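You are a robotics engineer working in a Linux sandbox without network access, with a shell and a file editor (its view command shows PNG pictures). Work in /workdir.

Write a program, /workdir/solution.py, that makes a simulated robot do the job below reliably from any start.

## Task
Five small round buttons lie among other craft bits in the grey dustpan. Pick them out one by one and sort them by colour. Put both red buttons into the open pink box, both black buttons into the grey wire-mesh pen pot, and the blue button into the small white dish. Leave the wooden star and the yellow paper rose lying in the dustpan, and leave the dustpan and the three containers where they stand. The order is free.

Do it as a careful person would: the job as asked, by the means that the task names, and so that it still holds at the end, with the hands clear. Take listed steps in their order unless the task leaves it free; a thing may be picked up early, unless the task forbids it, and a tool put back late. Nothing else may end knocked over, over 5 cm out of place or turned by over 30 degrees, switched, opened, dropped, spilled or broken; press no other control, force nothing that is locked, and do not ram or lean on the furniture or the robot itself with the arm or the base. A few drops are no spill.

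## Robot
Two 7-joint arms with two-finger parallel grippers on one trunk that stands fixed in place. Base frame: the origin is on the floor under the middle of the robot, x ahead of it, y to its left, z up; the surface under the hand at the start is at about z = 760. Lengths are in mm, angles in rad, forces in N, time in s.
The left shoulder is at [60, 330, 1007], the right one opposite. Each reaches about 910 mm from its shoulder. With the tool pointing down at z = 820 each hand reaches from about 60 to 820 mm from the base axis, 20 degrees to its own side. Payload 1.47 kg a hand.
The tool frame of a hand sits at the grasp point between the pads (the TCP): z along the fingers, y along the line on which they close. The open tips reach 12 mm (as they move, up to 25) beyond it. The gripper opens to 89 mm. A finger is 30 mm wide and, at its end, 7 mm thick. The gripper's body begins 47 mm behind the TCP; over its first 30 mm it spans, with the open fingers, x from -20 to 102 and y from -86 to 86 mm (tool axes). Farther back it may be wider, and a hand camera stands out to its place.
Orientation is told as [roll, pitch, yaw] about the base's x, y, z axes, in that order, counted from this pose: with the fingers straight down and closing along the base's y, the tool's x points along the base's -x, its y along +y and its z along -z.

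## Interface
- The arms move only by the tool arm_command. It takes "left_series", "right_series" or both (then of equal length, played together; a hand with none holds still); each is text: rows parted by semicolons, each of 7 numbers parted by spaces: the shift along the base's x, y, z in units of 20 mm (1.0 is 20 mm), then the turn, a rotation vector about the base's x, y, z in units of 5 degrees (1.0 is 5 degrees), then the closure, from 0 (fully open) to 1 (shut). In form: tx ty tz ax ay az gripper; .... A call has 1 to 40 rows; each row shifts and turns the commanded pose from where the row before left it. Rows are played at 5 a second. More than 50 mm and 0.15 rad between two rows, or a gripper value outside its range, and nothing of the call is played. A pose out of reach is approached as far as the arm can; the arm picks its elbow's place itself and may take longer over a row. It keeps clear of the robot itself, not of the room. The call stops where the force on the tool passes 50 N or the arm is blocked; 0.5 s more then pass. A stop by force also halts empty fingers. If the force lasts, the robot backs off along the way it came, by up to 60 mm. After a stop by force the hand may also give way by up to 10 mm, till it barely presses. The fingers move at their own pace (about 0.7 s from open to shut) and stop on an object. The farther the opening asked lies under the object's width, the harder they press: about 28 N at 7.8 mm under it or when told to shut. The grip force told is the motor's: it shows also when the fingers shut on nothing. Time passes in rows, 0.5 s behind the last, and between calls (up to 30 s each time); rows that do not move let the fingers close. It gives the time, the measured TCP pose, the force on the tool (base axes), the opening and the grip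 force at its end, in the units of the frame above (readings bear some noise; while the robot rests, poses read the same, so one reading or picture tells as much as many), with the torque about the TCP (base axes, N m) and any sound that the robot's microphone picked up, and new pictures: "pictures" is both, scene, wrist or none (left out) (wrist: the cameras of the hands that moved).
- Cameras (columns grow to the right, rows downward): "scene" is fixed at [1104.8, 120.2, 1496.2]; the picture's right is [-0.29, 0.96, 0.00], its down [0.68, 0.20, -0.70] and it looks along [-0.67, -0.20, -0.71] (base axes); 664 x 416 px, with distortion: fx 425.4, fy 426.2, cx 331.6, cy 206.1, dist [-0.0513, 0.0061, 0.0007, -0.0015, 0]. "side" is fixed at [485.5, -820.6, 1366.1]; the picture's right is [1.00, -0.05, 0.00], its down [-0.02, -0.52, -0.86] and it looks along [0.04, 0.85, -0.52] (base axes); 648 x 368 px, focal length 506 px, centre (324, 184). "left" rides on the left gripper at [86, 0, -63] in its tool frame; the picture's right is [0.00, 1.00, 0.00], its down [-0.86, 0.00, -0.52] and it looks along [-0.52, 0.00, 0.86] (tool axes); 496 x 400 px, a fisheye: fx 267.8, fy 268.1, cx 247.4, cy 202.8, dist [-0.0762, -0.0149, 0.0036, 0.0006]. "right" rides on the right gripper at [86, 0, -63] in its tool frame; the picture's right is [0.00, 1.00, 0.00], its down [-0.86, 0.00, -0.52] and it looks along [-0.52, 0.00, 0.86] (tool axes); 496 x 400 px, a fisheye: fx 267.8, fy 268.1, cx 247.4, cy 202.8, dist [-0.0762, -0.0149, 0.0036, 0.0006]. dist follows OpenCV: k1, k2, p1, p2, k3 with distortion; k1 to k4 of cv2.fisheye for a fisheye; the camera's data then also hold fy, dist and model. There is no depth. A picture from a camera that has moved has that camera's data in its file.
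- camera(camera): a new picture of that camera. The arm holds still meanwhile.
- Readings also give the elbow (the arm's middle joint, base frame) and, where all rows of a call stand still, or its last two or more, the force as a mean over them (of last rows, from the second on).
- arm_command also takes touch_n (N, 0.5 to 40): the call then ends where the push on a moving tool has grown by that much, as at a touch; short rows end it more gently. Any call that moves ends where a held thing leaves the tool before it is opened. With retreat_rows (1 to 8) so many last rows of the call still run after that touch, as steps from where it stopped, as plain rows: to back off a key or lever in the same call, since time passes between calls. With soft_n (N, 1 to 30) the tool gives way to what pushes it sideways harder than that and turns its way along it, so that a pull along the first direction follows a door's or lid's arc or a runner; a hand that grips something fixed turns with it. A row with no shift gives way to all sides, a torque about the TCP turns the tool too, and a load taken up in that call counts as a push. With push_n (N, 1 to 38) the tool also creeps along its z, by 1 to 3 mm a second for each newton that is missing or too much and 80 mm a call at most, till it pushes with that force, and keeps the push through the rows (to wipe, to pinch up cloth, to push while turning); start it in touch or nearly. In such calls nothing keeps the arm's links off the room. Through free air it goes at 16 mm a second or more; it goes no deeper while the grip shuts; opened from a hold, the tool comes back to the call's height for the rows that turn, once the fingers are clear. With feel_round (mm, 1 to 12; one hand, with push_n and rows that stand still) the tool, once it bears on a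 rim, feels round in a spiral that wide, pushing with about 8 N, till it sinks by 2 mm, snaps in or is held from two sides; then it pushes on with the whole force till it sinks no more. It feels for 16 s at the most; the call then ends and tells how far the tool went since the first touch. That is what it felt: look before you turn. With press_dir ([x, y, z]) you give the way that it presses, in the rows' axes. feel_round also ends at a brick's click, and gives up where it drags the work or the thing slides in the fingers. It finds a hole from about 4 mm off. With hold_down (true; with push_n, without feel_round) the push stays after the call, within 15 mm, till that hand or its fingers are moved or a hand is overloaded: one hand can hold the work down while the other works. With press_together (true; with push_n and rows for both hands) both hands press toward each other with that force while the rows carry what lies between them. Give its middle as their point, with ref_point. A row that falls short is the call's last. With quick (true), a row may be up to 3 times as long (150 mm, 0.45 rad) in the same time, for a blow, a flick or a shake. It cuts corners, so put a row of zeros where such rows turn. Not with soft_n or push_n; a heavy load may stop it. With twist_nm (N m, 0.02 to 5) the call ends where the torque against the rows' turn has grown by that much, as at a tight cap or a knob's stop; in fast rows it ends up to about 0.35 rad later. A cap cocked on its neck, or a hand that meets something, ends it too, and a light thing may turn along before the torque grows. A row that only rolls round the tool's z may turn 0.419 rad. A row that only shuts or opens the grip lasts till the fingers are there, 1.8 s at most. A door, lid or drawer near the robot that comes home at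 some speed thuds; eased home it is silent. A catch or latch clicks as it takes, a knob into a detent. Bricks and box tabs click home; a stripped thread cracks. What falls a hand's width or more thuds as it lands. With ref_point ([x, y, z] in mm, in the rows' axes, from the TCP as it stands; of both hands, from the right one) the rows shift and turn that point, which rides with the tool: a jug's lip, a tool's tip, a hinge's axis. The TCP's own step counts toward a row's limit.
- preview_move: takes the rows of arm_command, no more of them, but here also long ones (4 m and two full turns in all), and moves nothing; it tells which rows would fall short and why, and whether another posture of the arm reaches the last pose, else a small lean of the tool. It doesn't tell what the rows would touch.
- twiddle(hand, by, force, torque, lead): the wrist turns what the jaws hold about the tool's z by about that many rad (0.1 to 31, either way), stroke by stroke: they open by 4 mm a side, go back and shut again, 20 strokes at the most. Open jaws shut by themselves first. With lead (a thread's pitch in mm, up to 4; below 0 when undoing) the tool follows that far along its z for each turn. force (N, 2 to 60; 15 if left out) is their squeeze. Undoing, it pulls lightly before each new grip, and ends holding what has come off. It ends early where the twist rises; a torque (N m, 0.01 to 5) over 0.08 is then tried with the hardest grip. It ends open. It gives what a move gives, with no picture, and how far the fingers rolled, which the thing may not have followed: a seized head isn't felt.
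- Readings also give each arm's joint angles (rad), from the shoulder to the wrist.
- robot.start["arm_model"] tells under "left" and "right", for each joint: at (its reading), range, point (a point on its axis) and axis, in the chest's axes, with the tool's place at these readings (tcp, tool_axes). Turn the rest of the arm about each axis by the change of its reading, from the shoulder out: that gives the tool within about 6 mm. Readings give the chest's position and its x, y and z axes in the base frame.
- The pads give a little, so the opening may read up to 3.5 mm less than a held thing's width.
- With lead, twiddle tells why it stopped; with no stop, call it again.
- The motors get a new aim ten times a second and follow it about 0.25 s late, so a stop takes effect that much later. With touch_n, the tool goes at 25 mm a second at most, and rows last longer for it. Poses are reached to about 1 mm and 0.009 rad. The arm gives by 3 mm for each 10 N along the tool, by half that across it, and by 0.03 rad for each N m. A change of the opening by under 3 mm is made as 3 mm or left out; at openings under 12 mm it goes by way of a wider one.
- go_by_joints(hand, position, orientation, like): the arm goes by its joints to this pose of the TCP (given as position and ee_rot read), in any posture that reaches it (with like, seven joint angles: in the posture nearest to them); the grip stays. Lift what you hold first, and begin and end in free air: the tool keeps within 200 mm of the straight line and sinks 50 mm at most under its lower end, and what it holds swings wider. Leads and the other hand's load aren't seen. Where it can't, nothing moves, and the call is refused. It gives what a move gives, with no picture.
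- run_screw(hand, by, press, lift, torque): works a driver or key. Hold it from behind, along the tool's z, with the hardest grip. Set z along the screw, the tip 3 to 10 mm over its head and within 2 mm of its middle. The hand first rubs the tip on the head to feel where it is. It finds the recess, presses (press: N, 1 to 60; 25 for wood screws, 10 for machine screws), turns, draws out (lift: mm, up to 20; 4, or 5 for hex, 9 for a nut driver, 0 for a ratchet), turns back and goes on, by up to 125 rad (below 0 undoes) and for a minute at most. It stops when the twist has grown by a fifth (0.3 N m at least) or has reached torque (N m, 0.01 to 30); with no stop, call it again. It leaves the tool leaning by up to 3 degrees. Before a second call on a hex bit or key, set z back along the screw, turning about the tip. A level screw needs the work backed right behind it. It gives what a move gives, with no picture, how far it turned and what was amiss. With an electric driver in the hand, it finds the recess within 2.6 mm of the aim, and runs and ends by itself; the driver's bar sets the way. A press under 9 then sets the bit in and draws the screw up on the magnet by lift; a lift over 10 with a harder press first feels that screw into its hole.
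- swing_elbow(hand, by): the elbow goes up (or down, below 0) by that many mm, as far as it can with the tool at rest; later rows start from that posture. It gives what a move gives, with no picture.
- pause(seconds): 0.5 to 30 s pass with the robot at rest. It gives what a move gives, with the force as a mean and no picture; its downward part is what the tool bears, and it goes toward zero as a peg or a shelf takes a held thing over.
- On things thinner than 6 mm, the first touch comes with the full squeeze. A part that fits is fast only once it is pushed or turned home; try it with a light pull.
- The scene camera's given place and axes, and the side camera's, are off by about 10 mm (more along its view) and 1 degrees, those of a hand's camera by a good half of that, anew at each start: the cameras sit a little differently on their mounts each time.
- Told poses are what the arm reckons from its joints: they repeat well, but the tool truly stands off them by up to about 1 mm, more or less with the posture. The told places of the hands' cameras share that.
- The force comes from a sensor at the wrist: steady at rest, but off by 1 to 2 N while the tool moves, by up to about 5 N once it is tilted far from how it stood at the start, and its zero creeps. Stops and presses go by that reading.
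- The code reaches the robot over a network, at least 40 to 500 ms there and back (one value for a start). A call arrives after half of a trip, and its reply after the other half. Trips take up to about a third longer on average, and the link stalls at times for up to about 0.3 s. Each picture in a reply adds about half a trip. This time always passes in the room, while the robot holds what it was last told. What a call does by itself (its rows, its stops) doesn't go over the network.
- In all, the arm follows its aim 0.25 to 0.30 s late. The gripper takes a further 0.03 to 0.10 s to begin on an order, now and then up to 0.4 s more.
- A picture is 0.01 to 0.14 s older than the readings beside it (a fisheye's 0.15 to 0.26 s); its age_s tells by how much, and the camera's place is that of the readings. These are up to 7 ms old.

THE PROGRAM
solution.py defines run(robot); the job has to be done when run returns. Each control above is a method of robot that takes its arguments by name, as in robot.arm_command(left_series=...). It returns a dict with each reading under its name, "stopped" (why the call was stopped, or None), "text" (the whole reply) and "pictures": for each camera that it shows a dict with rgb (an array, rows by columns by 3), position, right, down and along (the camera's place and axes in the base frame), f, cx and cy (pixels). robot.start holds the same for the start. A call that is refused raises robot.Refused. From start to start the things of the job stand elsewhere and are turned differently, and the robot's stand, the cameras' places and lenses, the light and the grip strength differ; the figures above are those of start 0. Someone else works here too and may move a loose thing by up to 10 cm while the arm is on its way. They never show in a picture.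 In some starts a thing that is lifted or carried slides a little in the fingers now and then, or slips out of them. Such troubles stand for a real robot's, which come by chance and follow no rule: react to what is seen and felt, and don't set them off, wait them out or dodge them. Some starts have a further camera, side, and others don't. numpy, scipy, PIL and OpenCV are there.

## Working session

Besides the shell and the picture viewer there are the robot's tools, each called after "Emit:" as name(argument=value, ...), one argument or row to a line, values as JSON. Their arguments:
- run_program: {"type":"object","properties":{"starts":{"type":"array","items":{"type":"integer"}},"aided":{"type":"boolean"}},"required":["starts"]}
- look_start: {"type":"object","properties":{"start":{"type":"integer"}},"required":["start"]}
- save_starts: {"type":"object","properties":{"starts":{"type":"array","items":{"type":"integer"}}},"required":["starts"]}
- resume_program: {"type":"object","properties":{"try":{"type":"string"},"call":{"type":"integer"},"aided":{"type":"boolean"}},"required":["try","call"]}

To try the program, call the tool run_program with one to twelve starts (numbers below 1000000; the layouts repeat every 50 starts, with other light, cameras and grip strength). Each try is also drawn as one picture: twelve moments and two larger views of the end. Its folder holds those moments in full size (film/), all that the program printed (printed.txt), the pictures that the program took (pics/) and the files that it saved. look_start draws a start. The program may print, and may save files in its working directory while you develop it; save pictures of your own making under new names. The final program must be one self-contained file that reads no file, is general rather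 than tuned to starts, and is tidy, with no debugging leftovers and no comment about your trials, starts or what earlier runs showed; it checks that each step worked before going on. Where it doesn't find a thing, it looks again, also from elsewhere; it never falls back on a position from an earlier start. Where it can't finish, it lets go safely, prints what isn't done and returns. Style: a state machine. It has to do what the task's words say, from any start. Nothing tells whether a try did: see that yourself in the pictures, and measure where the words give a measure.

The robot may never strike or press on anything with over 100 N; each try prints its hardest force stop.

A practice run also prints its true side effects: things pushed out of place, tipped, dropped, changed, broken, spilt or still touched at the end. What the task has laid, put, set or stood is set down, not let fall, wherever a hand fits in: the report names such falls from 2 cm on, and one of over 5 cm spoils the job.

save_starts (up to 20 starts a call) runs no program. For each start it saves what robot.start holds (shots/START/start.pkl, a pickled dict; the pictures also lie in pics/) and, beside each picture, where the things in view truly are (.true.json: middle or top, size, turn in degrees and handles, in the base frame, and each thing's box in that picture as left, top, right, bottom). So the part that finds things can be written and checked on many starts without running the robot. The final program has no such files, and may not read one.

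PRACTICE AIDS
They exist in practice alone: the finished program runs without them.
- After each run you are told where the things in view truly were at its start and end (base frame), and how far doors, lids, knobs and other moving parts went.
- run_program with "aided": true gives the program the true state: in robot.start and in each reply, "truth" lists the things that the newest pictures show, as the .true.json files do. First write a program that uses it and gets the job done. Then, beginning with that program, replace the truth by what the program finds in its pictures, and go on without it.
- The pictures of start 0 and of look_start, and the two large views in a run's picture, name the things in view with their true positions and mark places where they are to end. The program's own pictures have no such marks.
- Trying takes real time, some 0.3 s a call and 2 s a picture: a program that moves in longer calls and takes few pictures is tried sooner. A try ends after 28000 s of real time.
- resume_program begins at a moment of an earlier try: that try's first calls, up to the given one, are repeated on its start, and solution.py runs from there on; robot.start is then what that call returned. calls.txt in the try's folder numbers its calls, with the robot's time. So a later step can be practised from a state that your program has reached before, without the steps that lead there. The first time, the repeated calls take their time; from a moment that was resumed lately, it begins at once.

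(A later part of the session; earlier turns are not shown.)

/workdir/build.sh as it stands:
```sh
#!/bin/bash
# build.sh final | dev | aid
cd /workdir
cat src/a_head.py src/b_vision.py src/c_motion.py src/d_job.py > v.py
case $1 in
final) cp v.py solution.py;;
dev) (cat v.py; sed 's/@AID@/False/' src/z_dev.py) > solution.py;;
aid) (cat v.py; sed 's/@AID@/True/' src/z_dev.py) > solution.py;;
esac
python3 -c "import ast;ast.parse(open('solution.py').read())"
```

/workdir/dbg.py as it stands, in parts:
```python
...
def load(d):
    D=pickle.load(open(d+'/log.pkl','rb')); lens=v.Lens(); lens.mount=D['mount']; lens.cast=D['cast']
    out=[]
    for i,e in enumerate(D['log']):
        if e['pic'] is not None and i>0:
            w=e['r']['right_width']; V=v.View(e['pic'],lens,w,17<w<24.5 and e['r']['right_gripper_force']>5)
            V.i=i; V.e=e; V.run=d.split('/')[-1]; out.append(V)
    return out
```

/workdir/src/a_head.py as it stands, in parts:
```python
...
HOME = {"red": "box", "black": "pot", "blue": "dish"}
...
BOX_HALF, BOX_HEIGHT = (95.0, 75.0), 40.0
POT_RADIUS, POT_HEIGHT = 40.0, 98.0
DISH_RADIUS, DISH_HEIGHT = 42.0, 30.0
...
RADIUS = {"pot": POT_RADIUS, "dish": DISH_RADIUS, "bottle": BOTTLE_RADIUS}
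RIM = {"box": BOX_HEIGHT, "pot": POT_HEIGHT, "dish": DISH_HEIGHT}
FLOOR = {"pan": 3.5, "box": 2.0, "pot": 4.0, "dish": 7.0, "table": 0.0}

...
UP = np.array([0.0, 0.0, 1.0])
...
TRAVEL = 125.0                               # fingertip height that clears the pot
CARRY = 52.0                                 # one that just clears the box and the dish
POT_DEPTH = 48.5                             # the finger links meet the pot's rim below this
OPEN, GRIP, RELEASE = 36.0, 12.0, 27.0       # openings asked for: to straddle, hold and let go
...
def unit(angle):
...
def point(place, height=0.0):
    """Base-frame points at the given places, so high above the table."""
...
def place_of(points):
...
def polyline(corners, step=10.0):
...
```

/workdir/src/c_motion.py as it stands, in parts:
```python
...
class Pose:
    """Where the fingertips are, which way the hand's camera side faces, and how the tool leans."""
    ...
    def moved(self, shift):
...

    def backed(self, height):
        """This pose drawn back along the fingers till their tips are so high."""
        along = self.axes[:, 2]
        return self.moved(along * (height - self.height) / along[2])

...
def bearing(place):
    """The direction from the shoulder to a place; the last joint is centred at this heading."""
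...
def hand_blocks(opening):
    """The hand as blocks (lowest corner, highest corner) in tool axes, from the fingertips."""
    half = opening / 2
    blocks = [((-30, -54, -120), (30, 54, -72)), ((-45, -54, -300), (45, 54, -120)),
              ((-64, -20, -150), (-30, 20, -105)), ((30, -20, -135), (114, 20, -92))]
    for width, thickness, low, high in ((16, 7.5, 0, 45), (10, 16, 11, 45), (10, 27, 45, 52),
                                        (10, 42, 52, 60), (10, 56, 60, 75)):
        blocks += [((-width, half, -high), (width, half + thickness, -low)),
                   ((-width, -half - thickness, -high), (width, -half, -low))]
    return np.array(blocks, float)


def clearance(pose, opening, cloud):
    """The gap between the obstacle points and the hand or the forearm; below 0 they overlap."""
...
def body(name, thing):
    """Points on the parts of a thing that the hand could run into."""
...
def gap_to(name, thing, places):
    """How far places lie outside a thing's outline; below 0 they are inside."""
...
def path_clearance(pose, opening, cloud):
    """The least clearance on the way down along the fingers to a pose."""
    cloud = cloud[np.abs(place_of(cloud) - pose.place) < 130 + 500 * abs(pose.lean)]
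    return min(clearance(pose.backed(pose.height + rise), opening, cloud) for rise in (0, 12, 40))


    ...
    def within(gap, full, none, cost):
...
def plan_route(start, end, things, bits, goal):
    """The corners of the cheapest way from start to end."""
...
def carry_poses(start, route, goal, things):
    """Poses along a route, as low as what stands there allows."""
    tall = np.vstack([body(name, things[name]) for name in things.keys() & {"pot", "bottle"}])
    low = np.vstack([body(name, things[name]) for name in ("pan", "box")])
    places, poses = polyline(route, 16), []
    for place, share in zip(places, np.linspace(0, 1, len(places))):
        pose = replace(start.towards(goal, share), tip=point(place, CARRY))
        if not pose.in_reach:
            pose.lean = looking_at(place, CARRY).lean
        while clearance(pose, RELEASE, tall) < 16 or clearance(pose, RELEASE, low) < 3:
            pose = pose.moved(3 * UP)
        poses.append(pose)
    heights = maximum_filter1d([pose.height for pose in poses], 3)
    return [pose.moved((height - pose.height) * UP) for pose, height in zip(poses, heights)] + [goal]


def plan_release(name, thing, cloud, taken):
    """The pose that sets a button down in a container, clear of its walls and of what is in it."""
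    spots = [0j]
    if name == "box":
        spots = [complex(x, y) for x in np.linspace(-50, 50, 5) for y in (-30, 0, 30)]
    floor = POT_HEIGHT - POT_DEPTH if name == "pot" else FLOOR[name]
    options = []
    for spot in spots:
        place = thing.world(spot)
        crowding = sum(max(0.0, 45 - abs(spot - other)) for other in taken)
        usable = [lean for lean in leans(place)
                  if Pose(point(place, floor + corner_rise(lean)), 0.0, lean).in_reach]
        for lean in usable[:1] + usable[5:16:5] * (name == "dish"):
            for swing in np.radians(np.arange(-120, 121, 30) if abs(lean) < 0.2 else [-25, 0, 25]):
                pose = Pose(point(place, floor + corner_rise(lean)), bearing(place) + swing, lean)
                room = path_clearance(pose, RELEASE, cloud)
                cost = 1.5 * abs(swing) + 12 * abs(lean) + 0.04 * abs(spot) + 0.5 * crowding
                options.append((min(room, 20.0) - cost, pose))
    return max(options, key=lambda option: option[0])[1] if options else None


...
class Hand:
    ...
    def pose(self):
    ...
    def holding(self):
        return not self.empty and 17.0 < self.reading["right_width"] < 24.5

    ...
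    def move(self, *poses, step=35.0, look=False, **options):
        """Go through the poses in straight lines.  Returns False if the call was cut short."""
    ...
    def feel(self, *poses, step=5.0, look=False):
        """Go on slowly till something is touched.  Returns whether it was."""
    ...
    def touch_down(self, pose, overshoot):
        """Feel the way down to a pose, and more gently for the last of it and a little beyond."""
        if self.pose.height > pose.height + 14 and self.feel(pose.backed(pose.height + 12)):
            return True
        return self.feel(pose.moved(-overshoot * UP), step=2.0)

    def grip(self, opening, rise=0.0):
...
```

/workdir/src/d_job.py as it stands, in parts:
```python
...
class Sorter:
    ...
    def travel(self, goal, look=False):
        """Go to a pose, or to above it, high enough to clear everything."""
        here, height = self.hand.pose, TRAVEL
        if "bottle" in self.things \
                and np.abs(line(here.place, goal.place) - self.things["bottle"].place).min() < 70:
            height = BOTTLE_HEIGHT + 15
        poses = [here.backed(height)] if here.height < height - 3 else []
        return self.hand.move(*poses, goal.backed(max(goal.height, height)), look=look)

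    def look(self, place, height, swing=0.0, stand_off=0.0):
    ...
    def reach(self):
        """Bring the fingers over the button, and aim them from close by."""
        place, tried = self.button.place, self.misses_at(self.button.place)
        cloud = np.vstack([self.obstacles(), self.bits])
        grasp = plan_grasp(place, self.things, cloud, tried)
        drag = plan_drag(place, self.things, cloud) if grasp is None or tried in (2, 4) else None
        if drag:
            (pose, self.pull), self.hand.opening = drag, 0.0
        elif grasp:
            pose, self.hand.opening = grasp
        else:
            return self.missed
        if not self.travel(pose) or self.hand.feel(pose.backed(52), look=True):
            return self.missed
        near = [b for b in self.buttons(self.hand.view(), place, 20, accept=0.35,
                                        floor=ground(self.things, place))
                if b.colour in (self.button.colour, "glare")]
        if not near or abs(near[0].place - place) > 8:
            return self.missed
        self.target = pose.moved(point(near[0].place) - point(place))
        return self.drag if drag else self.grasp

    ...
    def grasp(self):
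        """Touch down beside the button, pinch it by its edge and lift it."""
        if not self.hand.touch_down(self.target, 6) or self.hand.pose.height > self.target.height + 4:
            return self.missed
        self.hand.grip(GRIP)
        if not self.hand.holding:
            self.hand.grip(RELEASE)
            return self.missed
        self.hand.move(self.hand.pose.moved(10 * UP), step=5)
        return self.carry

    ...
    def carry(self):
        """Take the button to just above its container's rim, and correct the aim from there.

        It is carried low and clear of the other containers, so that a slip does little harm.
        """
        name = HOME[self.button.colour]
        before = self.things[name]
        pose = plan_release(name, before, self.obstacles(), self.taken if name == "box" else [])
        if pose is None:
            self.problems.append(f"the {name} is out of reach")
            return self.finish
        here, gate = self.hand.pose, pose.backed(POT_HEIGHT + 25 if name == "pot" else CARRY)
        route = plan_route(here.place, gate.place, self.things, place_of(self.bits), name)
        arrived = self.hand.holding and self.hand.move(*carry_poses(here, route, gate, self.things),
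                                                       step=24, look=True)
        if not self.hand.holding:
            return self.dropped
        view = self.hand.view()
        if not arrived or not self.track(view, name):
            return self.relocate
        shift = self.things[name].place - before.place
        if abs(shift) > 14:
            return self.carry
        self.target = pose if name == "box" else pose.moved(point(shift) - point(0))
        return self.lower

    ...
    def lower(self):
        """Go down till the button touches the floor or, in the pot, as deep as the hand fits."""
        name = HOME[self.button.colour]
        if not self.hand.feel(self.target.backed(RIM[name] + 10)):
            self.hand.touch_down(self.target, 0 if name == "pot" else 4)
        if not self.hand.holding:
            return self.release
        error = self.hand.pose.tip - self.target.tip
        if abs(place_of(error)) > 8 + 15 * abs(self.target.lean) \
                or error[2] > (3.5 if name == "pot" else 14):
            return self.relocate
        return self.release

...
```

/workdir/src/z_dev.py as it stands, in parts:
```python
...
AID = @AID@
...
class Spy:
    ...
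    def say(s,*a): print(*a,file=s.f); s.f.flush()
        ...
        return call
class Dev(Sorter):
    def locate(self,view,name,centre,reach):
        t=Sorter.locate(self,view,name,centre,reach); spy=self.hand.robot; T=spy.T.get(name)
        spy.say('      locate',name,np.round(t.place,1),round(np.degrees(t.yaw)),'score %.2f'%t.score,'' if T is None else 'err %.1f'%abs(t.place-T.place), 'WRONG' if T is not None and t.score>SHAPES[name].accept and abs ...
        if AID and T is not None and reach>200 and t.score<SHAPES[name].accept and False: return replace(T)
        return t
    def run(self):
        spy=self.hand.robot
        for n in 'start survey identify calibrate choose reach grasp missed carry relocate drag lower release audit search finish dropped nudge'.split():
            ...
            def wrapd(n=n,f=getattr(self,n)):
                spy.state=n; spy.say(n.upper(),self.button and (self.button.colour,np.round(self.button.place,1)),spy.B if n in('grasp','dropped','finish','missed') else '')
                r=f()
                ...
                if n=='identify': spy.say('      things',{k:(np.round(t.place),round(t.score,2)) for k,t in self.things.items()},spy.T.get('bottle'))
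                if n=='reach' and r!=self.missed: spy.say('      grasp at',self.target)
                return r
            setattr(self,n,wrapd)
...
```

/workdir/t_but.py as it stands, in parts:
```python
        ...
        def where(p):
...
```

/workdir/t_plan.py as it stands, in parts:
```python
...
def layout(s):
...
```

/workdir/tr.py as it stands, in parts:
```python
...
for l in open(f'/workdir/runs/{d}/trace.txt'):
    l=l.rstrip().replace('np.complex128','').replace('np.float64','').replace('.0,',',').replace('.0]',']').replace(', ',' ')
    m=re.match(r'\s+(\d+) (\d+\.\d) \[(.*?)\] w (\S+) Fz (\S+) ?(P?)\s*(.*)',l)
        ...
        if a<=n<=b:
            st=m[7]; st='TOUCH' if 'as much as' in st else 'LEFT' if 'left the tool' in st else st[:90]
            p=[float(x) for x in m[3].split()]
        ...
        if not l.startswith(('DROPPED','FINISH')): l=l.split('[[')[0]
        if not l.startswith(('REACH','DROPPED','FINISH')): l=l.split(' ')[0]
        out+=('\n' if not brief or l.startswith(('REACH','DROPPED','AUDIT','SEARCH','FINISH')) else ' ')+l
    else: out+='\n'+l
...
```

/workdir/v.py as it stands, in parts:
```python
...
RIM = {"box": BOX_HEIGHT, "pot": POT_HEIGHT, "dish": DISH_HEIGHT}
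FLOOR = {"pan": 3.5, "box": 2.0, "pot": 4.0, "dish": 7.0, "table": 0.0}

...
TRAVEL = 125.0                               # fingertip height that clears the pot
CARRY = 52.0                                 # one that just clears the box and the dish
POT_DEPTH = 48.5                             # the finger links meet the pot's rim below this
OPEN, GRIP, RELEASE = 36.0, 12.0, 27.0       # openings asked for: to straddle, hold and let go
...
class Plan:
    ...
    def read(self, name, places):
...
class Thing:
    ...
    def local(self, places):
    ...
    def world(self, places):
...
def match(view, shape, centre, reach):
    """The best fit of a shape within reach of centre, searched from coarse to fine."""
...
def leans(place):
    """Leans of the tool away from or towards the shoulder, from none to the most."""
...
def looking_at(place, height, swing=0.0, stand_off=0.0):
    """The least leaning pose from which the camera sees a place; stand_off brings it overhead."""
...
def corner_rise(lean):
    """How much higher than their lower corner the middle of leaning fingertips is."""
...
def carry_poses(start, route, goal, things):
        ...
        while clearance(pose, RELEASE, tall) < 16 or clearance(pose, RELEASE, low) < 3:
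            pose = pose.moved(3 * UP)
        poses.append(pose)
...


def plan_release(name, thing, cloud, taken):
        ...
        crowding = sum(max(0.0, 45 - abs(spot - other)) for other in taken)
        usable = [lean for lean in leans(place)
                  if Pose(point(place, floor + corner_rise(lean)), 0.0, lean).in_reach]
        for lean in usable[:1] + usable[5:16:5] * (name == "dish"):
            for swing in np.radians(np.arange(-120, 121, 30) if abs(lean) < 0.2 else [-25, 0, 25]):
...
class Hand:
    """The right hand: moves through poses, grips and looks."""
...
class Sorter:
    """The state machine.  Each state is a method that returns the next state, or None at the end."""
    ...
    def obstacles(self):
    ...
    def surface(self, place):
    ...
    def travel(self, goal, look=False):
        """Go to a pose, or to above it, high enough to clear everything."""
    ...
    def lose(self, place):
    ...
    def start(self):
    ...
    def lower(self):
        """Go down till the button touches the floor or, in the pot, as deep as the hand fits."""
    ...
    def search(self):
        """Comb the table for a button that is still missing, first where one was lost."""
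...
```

```bash
cd /workdir && python3 - <<'EOF'
import re
def sub(f,a,b,n=1):
    s=open(f).read(); assert s.count(a)>=1,(f,a); 
    if n==1: assert s.count(a)==1,(f,a,s.count(a))
    open(f,'w').write(s.replace(a,b))
A,C,D='src/a_head.py','src/c_motion.py','src/d_job.py'
sub(A,"CARRY = 52.0                                 # one that just clears the box and the dish\n",
      "AIM = 52.0                                   # one from which a grasp is aimed\nCARRY = 46.0                                 # one that just clears the box and the dish\n")
sub(C,'''    def backed(self, height):
''','''    def lifted(self, height):
        """This pose moved straight up till the fingertips are so high."""
        return self.moved((height - self.height) * UP)

    def backed(self, height):
''')
sub(C,'''    """The hand as blocks (lowest corner, highest corner) in tool axes, from the fingertips."""
    half = opening / 2
''','''    """The hand as blocks (lowest corner, highest corner) in tool axes, from the fingertips.

    The space between the fingers counts as part of it: nothing but a button may get in there.
    """
''')
sub(C,'''        blocks += [((-width, half, -high), (width, half + thickness, -low)),
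                   ((-width, -half - thickness, -high), (width, -half, -low))]
''','''        span = opening / 2 + thickness
        blocks.append(((-width, -span, -high), (width, span, -low)))
''')
sub(C,'''    """The least clearance on the way down along the fingers to a pose."""
''','''    """The least clearance at a pose and on the ways to and from it."""
''')
sub(C,'''    return min(clearance(pose.backed(pose.height + rise), opening, cloud) for rise in (0, 12, 40))
''','''    stages = [pose, pose.moved(12 * UP), pose.moved(40 * UP), pose.backed(pose.height + 40)]
    return min(clearance(stage, opening, cloud) for stage in stages)
''')
sub(C,'''    return [pose.moved((height - pose.height) * UP) for pose, height in zip(poses, heights)] + [goal]
''','''    return [pose.lifted(height) for pose, height in zip(poses, heights)] + [goal]
''')
sub(C,"places, poses = polyline(route, 16), []","places, poses = polyline(route, 18), []")
sub(C,'''    spots = [0j]
    if name == "box":
        spots = [complex(x, y) for x in np.linspace(-50, 50, 5) for y in (-30, 0, 30)]
''','''    spots = {"box": [complex(x, y) for x in np.linspace(-50, 50, 5) for y in (-30, 0, 30)],
             "dish": np.array([0, 7]) * unit(bearing(thing.place) - thing.yaw), "pot": [0j]}[name]
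''')
sub(C,"self.feel(pose.backed(pose.height + 12))","self.feel(pose.moved(12 * UP))")
sub(C,"17.0 < self.reading[\"right_width\"] < 24.5","19.5 < self.reading[\"right_width\"] < 23.2")
sub(C,'''        + within(nearest + second, 40, 65, 30) * (nearest > -10) \\
''','''        + within(nearest + second, 40, 65, 30) * (nearest > -10) \\
        + within(gaps["pot"], 55, 65, 1) * within(gaps[goal], 20, 45, 60) * (goal != "pot") \\
''')
sub(D,'''        poses = [here.backed(height)] if here.height < height - 3 else []
        return self.hand.move(*poses, goal.backed(max(goal.height, height)), look=look)
''','''        clear = here.lifted(max(here.height, CARRY))
        poses = [pose for pose in (clear, clear.backed(height)) if pose.height > here.height + 3]
        return self.hand.move(*poses, goal.backed(max(goal.height, height)), look=look)
''')
sub(D,"pose.backed(52)","pose.backed(AIM)")
sub(D,'''        self.hand.grip(GRIP)
        if not self.hand.holding:
            self.hand.grip(RELEASE)
''','''        straddle = self.hand.opening
        self.hand.grip(GRIP)
        if not self.hand.holding:
            self.hand.grip(straddle)
''')
sub(D,"pose.backed(POT_HEIGHT + 25 if","pose.lifted(POT_HEIGHT + 25 if")
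sub(D,'''        if not self.hand.feel(self.target.backed(RIM[name] + 10)):
            self.hand.touch_down(self.target, 0 if name == "pot" else 4)
''','''        if not self.hand.feel(self.target.lifted(min(RIM[name] + 10, self.hand.pose.height))):
            self.hand.touch_down(self.target, 0 if name == "pot" else 4)
''')
sub('src/z_dev.py',"17<w<24.5","17<w<24.5") if False else None
EOF
./build.sh dev; cat t_plan.py
```

```text
from common import *
import v,time
from v import *
NAMES={'pan':'dustpan','box':'gift box','pot':'pen pot','dish':'bead dish'}
def layout(s):
    T=truth(s); things={}
    for k,n in NAMES.items():
        t=[t for t in T if t['name']==n][0]; p=complex(*t['centre'][:2]); y=np.radians(t['yaw'])
        if k=='pan': y+=np.pi; p-=63*unit(y)
        things[k]=Thing(complex(p),float(y))
    tape=[complex(*t['centre'][:2]) for t in T if t['name'].startswith('masking')]
    if tape: things['bottle']=Thing(tape[0]+405+75j)
    c=things['pan'].place+63j
    B=[(c-78j-60,'black'),(c-78j+60,'blue'),(c-68j,'black'),(c-8j+60,'red'),(c-8j-60,'red')]
    return things,B,[c+7j,c+100-40j]
if __name__=='__main__':
    ims=[]
    for s in map(int,sys.argv[1:]):
        things,B,others=layout(s); im=np.full((420,400,3),255,np.uint8)
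        px=lambda p:(int((p.real-200)/2),int((330-p.imag)/2))
        cloud=np.vstack([body(n,t) for n,t in things.items()])
        for q in place_of(cloud): cv2.circle(im,px(q),0,(0,0,0))
        taken=[]; t0=time.time()
        for i,(p,col) in enumerate(B):
            bits=np.vstack([body('x',Thing(q)) for q in others+[b[0] for b in B[i+1:]]])
            g=plan_grasp(p,things,np.vstack([cloud,bits]),0)
            if g is None: print(s,col,'no grasp'); continue
            name=HOME[col]; pose=plan_release(name,things[name],cloud,taken)
            if name=='box': taken.append(things['box'].local(pose.place))
            gate=pose.backed(123 if name=='pot' else CARRY)
            route=plan_route(g[0].place,gate.place,things,place_of(bits),name); P=carry_poses(g[0],route,gate,things)
            for q in P: cv2.circle(im,px(q.place),1 if q.height<53 else 2 if q.height<70 else 4,{'red':(255,0,0),'blue':(0,0,255),'black':(0,140,0)}[col],-1)
        for q in others: cv2.circle(im,px(q),6,(200,160,0),1)
        cv2.putText(im,'%d %.1fs'%(s,time.time()-t0),(5,15),0,.5,(0,0,0)); ims.append(im)
    sheet(ims,4,'pics/a.png')
```

```bash
cd /workdir && python3 - <<'EOF'
def sub(f,a,b):
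    s=open(f).read(); assert s.count(a)==1,(f,a,s.count(a))
    open(f,'w').write(s.replace(a,b))
A,C,D='src/a_head.py','src/c_motion.py','src/d_job.py'
sub(C,'''        if self.pose.height > pose.height + 14 and self.feel(pose.moved(12 * UP)):
            return True
        return self.feel(pose.moved(-overshoot * UP), step=2.0)
''','''        return self.feel(pose.lifted(self.pose.height), pose.moved(12 * UP)) \\
            or self.feel(pose.moved(-overshoot * UP), step=2.0)
''')
sub(C,"Feel the way down to a pose, and more gently for the last of it and a little beyond.","Feel the way straight down to a pose, gently for the last of it and a little beyond.")
sub(D,'''        if not self.hand.feel(self.target.lifted(min(RIM[name] + 10, self.hand.pose.height))):
            self.hand.touch_down(self.target, 0 if name == "pot" else 4)
''','''        self.hand.touch_down(self.target, 0 if name == "pot" else 4)
''')
sub(A,'RIM = {"box": BOX_HEIGHT, "pot": POT_HEIGHT, "dish": DISH_HEIGHT}\n','')
EOF
./build.sh dev
cat > t_expo.py <<'EOF'
from t_plan import *
from multiprocessing import Pool
def one(s):
    things,B,others=layout(s); cloud=np.vstack([body(n,t) for n,t in things.items()]); taken=[]; out=''
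    for i,(p,col) in enumerate(B):
        bits=np.vstack([body('x',Thing(q)) for q in others+[b[0] for b in B[i+1:]]])
        g=Pose(point(p,13),bearing(p))
        name=HOME[col]; pose=plan_release(name,things[name],cloud,taken)
        if pose is None: out+=' NOREL'; continue
        if name=='box': taken.append(things['box'].local(pose.place))
        gate=pose.lifted(123 if name=='pot' else CARRY)
        route=plan_route(g.place,gate.place,things,place_of(bits),name); P=carry_poses(g,route,gate,things)
        pl=np.array([q.place for q in P]); h=np.array([q.height for q in P])
        gaps={n:gap_to(n,t,pl) for n,t in things.items()}
        srt=np.sort(list(gaps.values()),axis=0)
        hi=((gaps[name]<12)&(h>50)).sum() if name!='pot' else 0
        gp=((srt[0]+srt[1]<40)&(srt[0]>-10)).sum()
        room=path_clearance(pose,RELEASE,cloud)
        out+=' %s%d'%(col[:3],len(P))+('H%d(%d)'%(hi,h[gaps[name]<12].max()) if hi else '')+('G%d'%gp if gp else '')+('[L%d r%.0f]'%(np.degrees(abs(pose.lean)),room) if room<9 and name!='pot' or (name=='pot' and pose.lean) else '')+('' if gate.in_reach else 'X')
    return '%2d'%s+out
if __name__=='__main__':
    with Pool(2) as p:
        for l in p.map(one,list(map(int,sys.argv[1:])) or range(50)): print(l)
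EOF
OMP_NUM_THREADS=1 timeout 550 python3 t_expo.py
```

```text
 0 bla20 blu22[L28 r5] bla22 red26X red25
 1 bla18 blu33[L0 r3] bla16 red17G2 red31
 2 bla17 blu19[L0 r3] bla16 red26 red25
 3 bla15 blu21[L0 r3] bla16 red26 red30
 4 bla19 blu15[L0 r3] bla20 red17G2 red21G2
 5 bla15 blu27[L34 r5] bla17 red26 red25
 6 bla18 blu25[L8 r2] bla17 red24 red26
 7 bla16 blu25[L34 r5] bla15 red26 red23X
 8 bla17 blu30[L20 r3] bla16 red26 red30
 9 bla16 blu25[L4 r2] bla16 red26 red30
10 bla24 blu32[L9 r2] bla20 red21 red28
11 bla13 blu17[L0 r3] bla13 red30 red30
12 bla13 blu17[L0 r3] bla14 red31 red32
13 bla13 blu19[L0 r3] bla13 red28 red32H3(55)
14 bla17 blu14[L0 r3] bla18 red25X red25
15 bla21 blu20[L2 r3] bla23 red26X red25
16 bla26 blu13[L0 r3] bla24 red26 red30X
17 bla20 blu25H2(55)[L10 r2] bla22 red23 red23
18 bla21 blu37[L12 r2] bla22 red23 red25
19 bla19 blu30[L26 r5] bla20 red26 red30
20 bla13 blu25[L12 r2] bla14 red25 red25
21 bla13 blu22[L0 r3] bla14 red26 red30
22 bla14 blu16[L0 r3] bla15 red26 red31H3(52)
23 bla16 blu23[L8 r2] bla17 red26 red23
24 bla14 blu13[L0 r3] bla13 red25H3(52) red28H4(52)
25 bla18 blu18[L10 r2] bla17 red24 red28
26 bla13 blu22[L4 r2] bla15 red26 red30
27 bla14 blu28[L38 r4] bla15 red23 red27X
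28 bla17 blu25[L48 r-0] bla17 red25 red30H3(52)
29 bla13 blu21[L0 r3]X bla13 red26 red25
30 bla14 blu21[L0 r3]X bla13 red23 red25
31 bla17 blu16[L0 r3] bla17 red17G2 red21G2
32 bla14 blu14[L0 r3] bla14 red17G2 red19G2X
33 bla25[L2 r-1]X blu22H4(67)[L26 r3] bla23[L2 r-1]X red26 red30H3(52)
34 bla21 blu22[L1 r3]X bla19 red26 red25
35 bla16 blu26[L26 r5] bla15 red26 red30
36 bla24 blu32[L20 r3] bla22 red22 red26
37 bla18 blu24[L0 r3] bla17 red26 red30
38 bla20 blu15[L0 r3] bla20 red17G2 red42H1(52)
39 bla17 blu28[L20 r3] bla15 red28 red30
40 bla20 blu33[L10 r2] bla17 red17G2 red21G2X
41 bla15 blu20[L0 r3] bla16 red26 red30
42 bla16 blu18[L2 r3] bla16 red26 red27H2(52)
43 bla20 blu36H2(67)[L44 r4] bla17 red17G2 red19G2
44 bla18 blu17[L0 r3] bla17 red25 red25
45 bla21 blu17[L0 r3] bla21 red27 red27
46 bla20 blu14[L0 r3] bla17 red28H2(61) red30H2(64)
47 bla12 blu13[L0 r3] bla13 red28 red26
48 bla18 blu37[L22 r4]X bla17 red17G2 red21G2
49 bla26 blu14[L0 r3] bla27 red28H4(52) red27[L22 r6]
```

```bash
cd /workdir && python3 - <<'EOF'
from common import *
import pickle
S=pickle.load(open('shots/0/start.pkl','rb'))
M=S['arm_model']['right']
J=M['joints'] if 'joints' in M else M
print(type(M), list(M)[:5])
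for j in (J if isinstance(J,list) else []): print(j)
import v,glob
from scipy.spatial.transform import Rotation
mx=[]
for d in glob.glob('runs/010_*'):
    L=pickle.load(open(d+'/log.pkl','rb'))['log']
    for e in L:
        r=e['r']
        if 'right_position' not in r: continue
        h=v.Hand.__new__(v.Hand); h.reading=r; p=h.pose
        mx.append((np.linalg.norm(p.wrist-v.SHOULDER),r['right_joint angles'][3],np.degrees(abs(p.lean))))
mx.sort(); print(np.round(mx[-60::6],2))
EOF
```

```text
<class 'dict'> ['at', 'range', 'point', 'axis', 'slides']
[[6.3442e+02 8.3000e-01 1.5700e+01]
 [6.3473e+02 8.2000e-01 1.5590e+01]
 [6.3533e+02 8.1000e-01 2.6340e+01]
 [6.3586e+02 8.0000e-01 1.5930e+01]
 [6.3620e+02 7.9000e-01 1.8400e+00]
 [6.3674e+02 7.8000e-01 3.8200e+00]
 [6.3700e+02 7.8000e-01 1.7000e-01]
 [6.3757e+02 7.7000e-01 5.9100e+00]
 [6.3810e+02 7.7000e-01 1.6000e-01]
 [6.3897e+02 7.4000e-01 7.9900e+00]]
```

```bash
cd /workdir && python3 - <<'EOF'
from common import *
import pickle
S=pickle.load(open('shots/0/start.pkl','rb'))
M=S['arm_model']['right']
print(M['range'][3]); P=np.array(M['point']); A=np.array(M['axis']); q=M['at']
from scipy.spatial.transform import Rotation as R
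# shoulder = joint 2 point, wrist = joint 6 point
for q4 in (0.8,0.74,0.6,0.5,0.4,0.3,0.2,0.0):
    w=P[3]+R.from_rotvec(A[3]*(q4-q[3])).apply(P[5]-P[3]); print(q4,round(np.linalg.norm(w-P[1]),1))
EOF
grep -h "short" runs/0*/trace.txt | head -3; cat kin.py | head -30
```

```text
[-0.05236, 3.15905]
0.8 635.9
0.74 639.5
0.6 645.6
0.5 648.0
0.4 648.8
0.3 648.0
0.2 645.6
0.0 635.9
import numpy as np
from scipy.spatial.transform import Rotation as Rot
def rodr(v):
    v=np.asarray(v,float); a=np.linalg.norm(v)
    if a<1e-12: return np.eye(3)
    k=v/a; K=np.array([[0,-k[2],k[1]],[k[2],0,-k[0]],[-k[1],k[0],0]])
    return np.eye(3)+np.sin(a)*K+(1-np.cos(a))*K@K
class Arm:
    def __init__(s,st,hand):
        m=st['arm_model'][hand]; c=np.array(st['chest position'])
        s.q0=np.array(m['at']); s.rng=np.array(m['range']); s.P=np.array(m['point'])+c; s.A=np.array(m['axis']); s.A/=np.linalg.norm(s.A,axis=1)[:,None]
        s.tcp=np.array(m['tcp'])+c; s.R=np.array(m['tool_axes']).T
    def fk(s,q):
        R=np.eye(3); t=np.zeros(3); P=[];A=[]
        for i in range(7):
            P.append(R@s.P[i]+t); A.append(R@s.A[i])
            Ri=rodr(s.A[i]*(q[i]-s.q0[i]))
            t=R@(s.P[i]-Ri@s.P[i])+t; R=R@Ri
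        return R@s.tcp+t,R@s.R,np.array(P),np.array(A)
    def ik(s,p,R,q,it=60):
        q=q.copy()
        for _ in range(it):
            pp,RR,P,A=s.fk(q)
            e=np.r_[p-pp,200*Rot.from_matrix(R@RR.T).as_rotvec()]
            if np.linalg.norm(e)<.05: break
            J=np.vstack([np.cross(A,pp-P).T,200*A.T])
            dq=J.T@np.linalg.solve(J@J.T+100*np.eye(6),e)
            dq*=min(1,.4/np.abs(dq).max())
            q=np.clip(q+dq,s.rng[:,0],s.rng[:,1])
        return q,np.linalg.norm(e)
```

```bash
cd /workdir && python3 - <<'EOF'
def sub(f,a,b):
    s=open(f).read(); assert s.count(a)==1,(f,a,s.count(a))
    open(f,'w').write(s.replace(a,b))
A,C,D,Z='src/a_head.py','src/c_motion.py','src/d_job.py','src/z_dev.py'
sub(C,"pose = pose.moved(3 * UP)","pose = pose.moved(1.5 * UP)")
sub(C,'''        usable = [lean for lean in leans(place)
                  if Pose(point(place, floor + corner_rise(lean)), 0.0, lean).in_reach]
''','''        usable = [lean for lean in leans(place)
                  if all(Pose(point(place, h), 0.0, lean).in_reach for h in (floor, GATE[name]))]
''')
sub(A,'FLOOR = {"pan"','FLOOR = {"pan"')
sub(A,"POT_DEPTH = 48.5 ",'GATE = {"box": CARRY, "dish": CARRY, "pot": 120.0}    # where the way down into each begins\nPOT_DEPTH = 48.5 ')
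sub(D,'pose.lifted(POT_HEIGHT + 25 if name == "pot" else CARRY)','pose.lifted(GATE[name])')
sub(Z,"class Dev(Sorter):\n",'''STRESS = @STRESS@
class Dev(Sorter):
    forced=0; pending=True
    def spot(self):
        rng=np.random.default_rng(int(abs(self.hand.robot.start['right_position'][0]*10+self.hand.robot.start['left_position'][1]*1000))+self.forced*77)
        pan,box=self.things['pan'],self.things['box']; col=self.button.colour; sg=rng.choice([-1,1]); u=rng.uniform
        for _ in range(50):
            kind=rng.choice(STRESS)
            p={'side':pan.world(u(-90,60)+1j*sg*u(100,108)),'back':pan.world(u(70,80)+1j*u(-90,90)),'corner':pan.world(78+106j*sg),
               'out':pan.world(u(-100,-30)-1j*u(134,138)),'lip':pan.world(u(-115,-55)+1j*u(-100,100)),
               'boxout':box.world(rng.choice([sg*108+1j*u(-60,60),sg*88j+u(-80,80)])),'pot':self.things['pot'].place+54*unit(u(0,7)),'dishout':self.things['dish'].place+54*unit(u(0,7)),
               'boxin':box.world(rng.choice([sg*80+1j*u(-50,50),sg*60j+u(-70,70),u(-50,50)+0j])),'dishin':self.things['dish'].place+u(0,15)*unit(u(0,7)),
               'bit':pan.world(rng.choice([70+0j,23-100j])+u(0,20)*unit(u(0,7))),'far':self.things['dish'].place-u(70,110)*unit(bearing(self.things['dish'].place)+u(-1,1))}[kind]
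            if (kind,col) in (('boxin','red'),('dishin','blue')) or p.real<280: continue
            if kind in('boxout','pot','dishout','far') and self.surface(p)!='table': continue
            return kind,complex(p)
    def carry(self):
        if STRESS and self.pending and self.hand.holding:
            self.pending=False; self.forced+=1; kind,p=self.spot()
            pose=looking_at(p,20); pose=Pose(point(p,20),pose.heading,pose.lean); cloud=self.obstacles()
            best=None
            for sw in np.radians([0,45,-45,90,-90]) if abs(pose.lean)<.1 else [0]:
                q=replace(pose,heading=pose.heading+sw)
                while clearance(q,RELEASE,cloud)<4: q=q.moved(3*UP)
                if best is None or q.height<best.height: best=q
            self.travel(best.lifted(TRAVEL)); self.hand.feel(best)
            self.hand.robot.say('FORCED',kind,self.button.colour,np.round(p),'h',round(best.height),'held',self.hand.holding)
            self.hand.grip(RELEASE); self.lose(p); self.hand.opening=OPEN
            return self.choose
        return Sorter.carry(self)
    def release(self):
        self.pending=True
        return Sorter.release(self)
''')
sub(Z,"spy.B if n in('grasp','dropped','finish','missed') else '')","spy.B if n in('grasp','dropped','finish','missed') else '',self.where() if n=='reach' else '')")
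sub(Z,"    def locate(self,view,name,centre,reach):\n",'''    def where(self):
        p=self.button.place; B=self.hand.robot.B; b=min(B,key=lambda b:abs(complex(*b[:2])-p)) if B else [0,0,0,0]
        return 'pan(%.0f,%.0f) '%(self.things['pan'].local(p).real,self.things['pan'].local(p).imag)+' '.join('%s%.0f'%(n,gap_to(n,t,p)) for n,t in self.things.items() if n!='pan' and gap_to(n,t,p)<40)+' err%.1f z%.0f tilt%.0f'%(abs(complex(*b[:2])-p),b[2]-760,min(b[3],180-b[3]))
    def locate(self,view,name,centre,reach):
''')
sub(Z,"spy.say('      grasp at',self.target)","spy.say('      grasp at',self.target,'open',self.hand.opening,'pull',self.pull)")
s=open('build.sh').read()
s=s.replace("dev) (cat v.py; sed 's/@AID@/False/' src/z_dev.py)","dev) (cat v.py; sed -e 's/@AID@/False/' -e \"s/@STRESS@/'$2'.split()/\" src/z_dev.py)")
open('build.sh','w').write(s)
s=open('tr.py').read()
s=s.replace("if not l.startswith(('REACH','DROPPED','FINISH')): l=l.split(' ')[0]","if not l.startswith(('REACH','DROPPED','FINISH','FORCED')): l=l.split(' ')[0]").replace("('REACH','DROPPED','AUDIT','SEARCH','FINISH')","('REACH','DROPPED','AUDIT','SEARCH','FINISH','FORCED')")
open('tr.py','w').write(s)
EOF
cat > sm.py <<'EOF'
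# sm.py runprefix : one line per attempt that is out of the ordinary
import sys,re,glob
for d in sorted(glob.glob(f'/workdir/runs/{sys.argv[1]}*')):
    print('==',d.split('/')[-1]); segs=[]; n=0
    for l in open(d+'/trace.txt'):
        l=l.rstrip().replace('np.complex128','').replace('np.float64','')
        m=re.match(r'\s+(\d+) \d+\.\d \[',l)
        if m:
            n=int(m[1])
            if 'left the tool' in l and segs: segs[-1].append('LEFT')
            elif segs and 'as much as' not in l and re.search(r'Fz \S+ P? +[a-zA-Z]{3}',l): segs[-1].append('STOP<'+l.split('Fz')[1][6:70]+'>')
            continue
        if l.startswith('REACH'):
            m=re.match(r"REACH \('(\w+)', \((.*?)\)\) +(.*)",l); segs.append(['@%d %s %s'%(n+1,m[1],m[3])])
        elif l.startswith('FORCED'): segs[-1].append('\n  '+l)
        elif 'Error' in l or 'WRONG' in l: segs[-1].append(l.strip()) if segs else print(l)
        elif l[0]!=' ' and segs and not l.startswith(('Trace','CHOOSE')): segs[-1].append(l.split()[0].lower())
    prev=True
    for s in segs:
        t=' '.join(s[1:]); plain=re.fullmatch('grasp carry lower (LEFT )?release( audit finish)?',t)
        if not (plain and prev): print('  ',s[0],'|',t.replace('grasp carry lower release','OK').replace('grasp carry','gc'))
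        prev=bool(plain) or t.endswith('release')
EOF
./build.sh dev "side side back corner out out lip boxout pot dishout boxin dishin bit far"; grep -n "^STRESS" solution.py; OMP_NUM_THREADS=1 timeout 500 python3 t_expo.py 13 22 24 28 33 42 43 46 49 17
```

```text
1227:STRESS = 'side side back corner out out lip boxout pot dishout boxin dishin bit far'.split()
13 bla13 blu19[L0 r3] bla13 red28 red32H3(53)
22 bla14 blu16[L0 r3] bla15 red26 red31H3(52)
24 bla14 blu13[L0 r3] bla13 red25H3(50) red28H4(52)
28 bla17 blu25[L50 r-1] bla17 red25 red30H3(50)
33 bla25[L4 r-2] blu22H4(67)[L26 r3] bla23[L4 r-2] red26 red30H3(50)
42 bla16 blu18[L2 r3] bla16 red26 red27H2(52)
43 bla20 blu36H2(67)[L44 r4] bla17 red17G2 red19G2
46 bla20 blu14[L0 r3] bla17 red28H2(61) red30H2(62)
49 bla26 blu14[L0 r3] bla27 red28H4(52) red27[L22 r6]
17 bla20 blu25H2(55)[L10 r2] bla22 red23 red23
```

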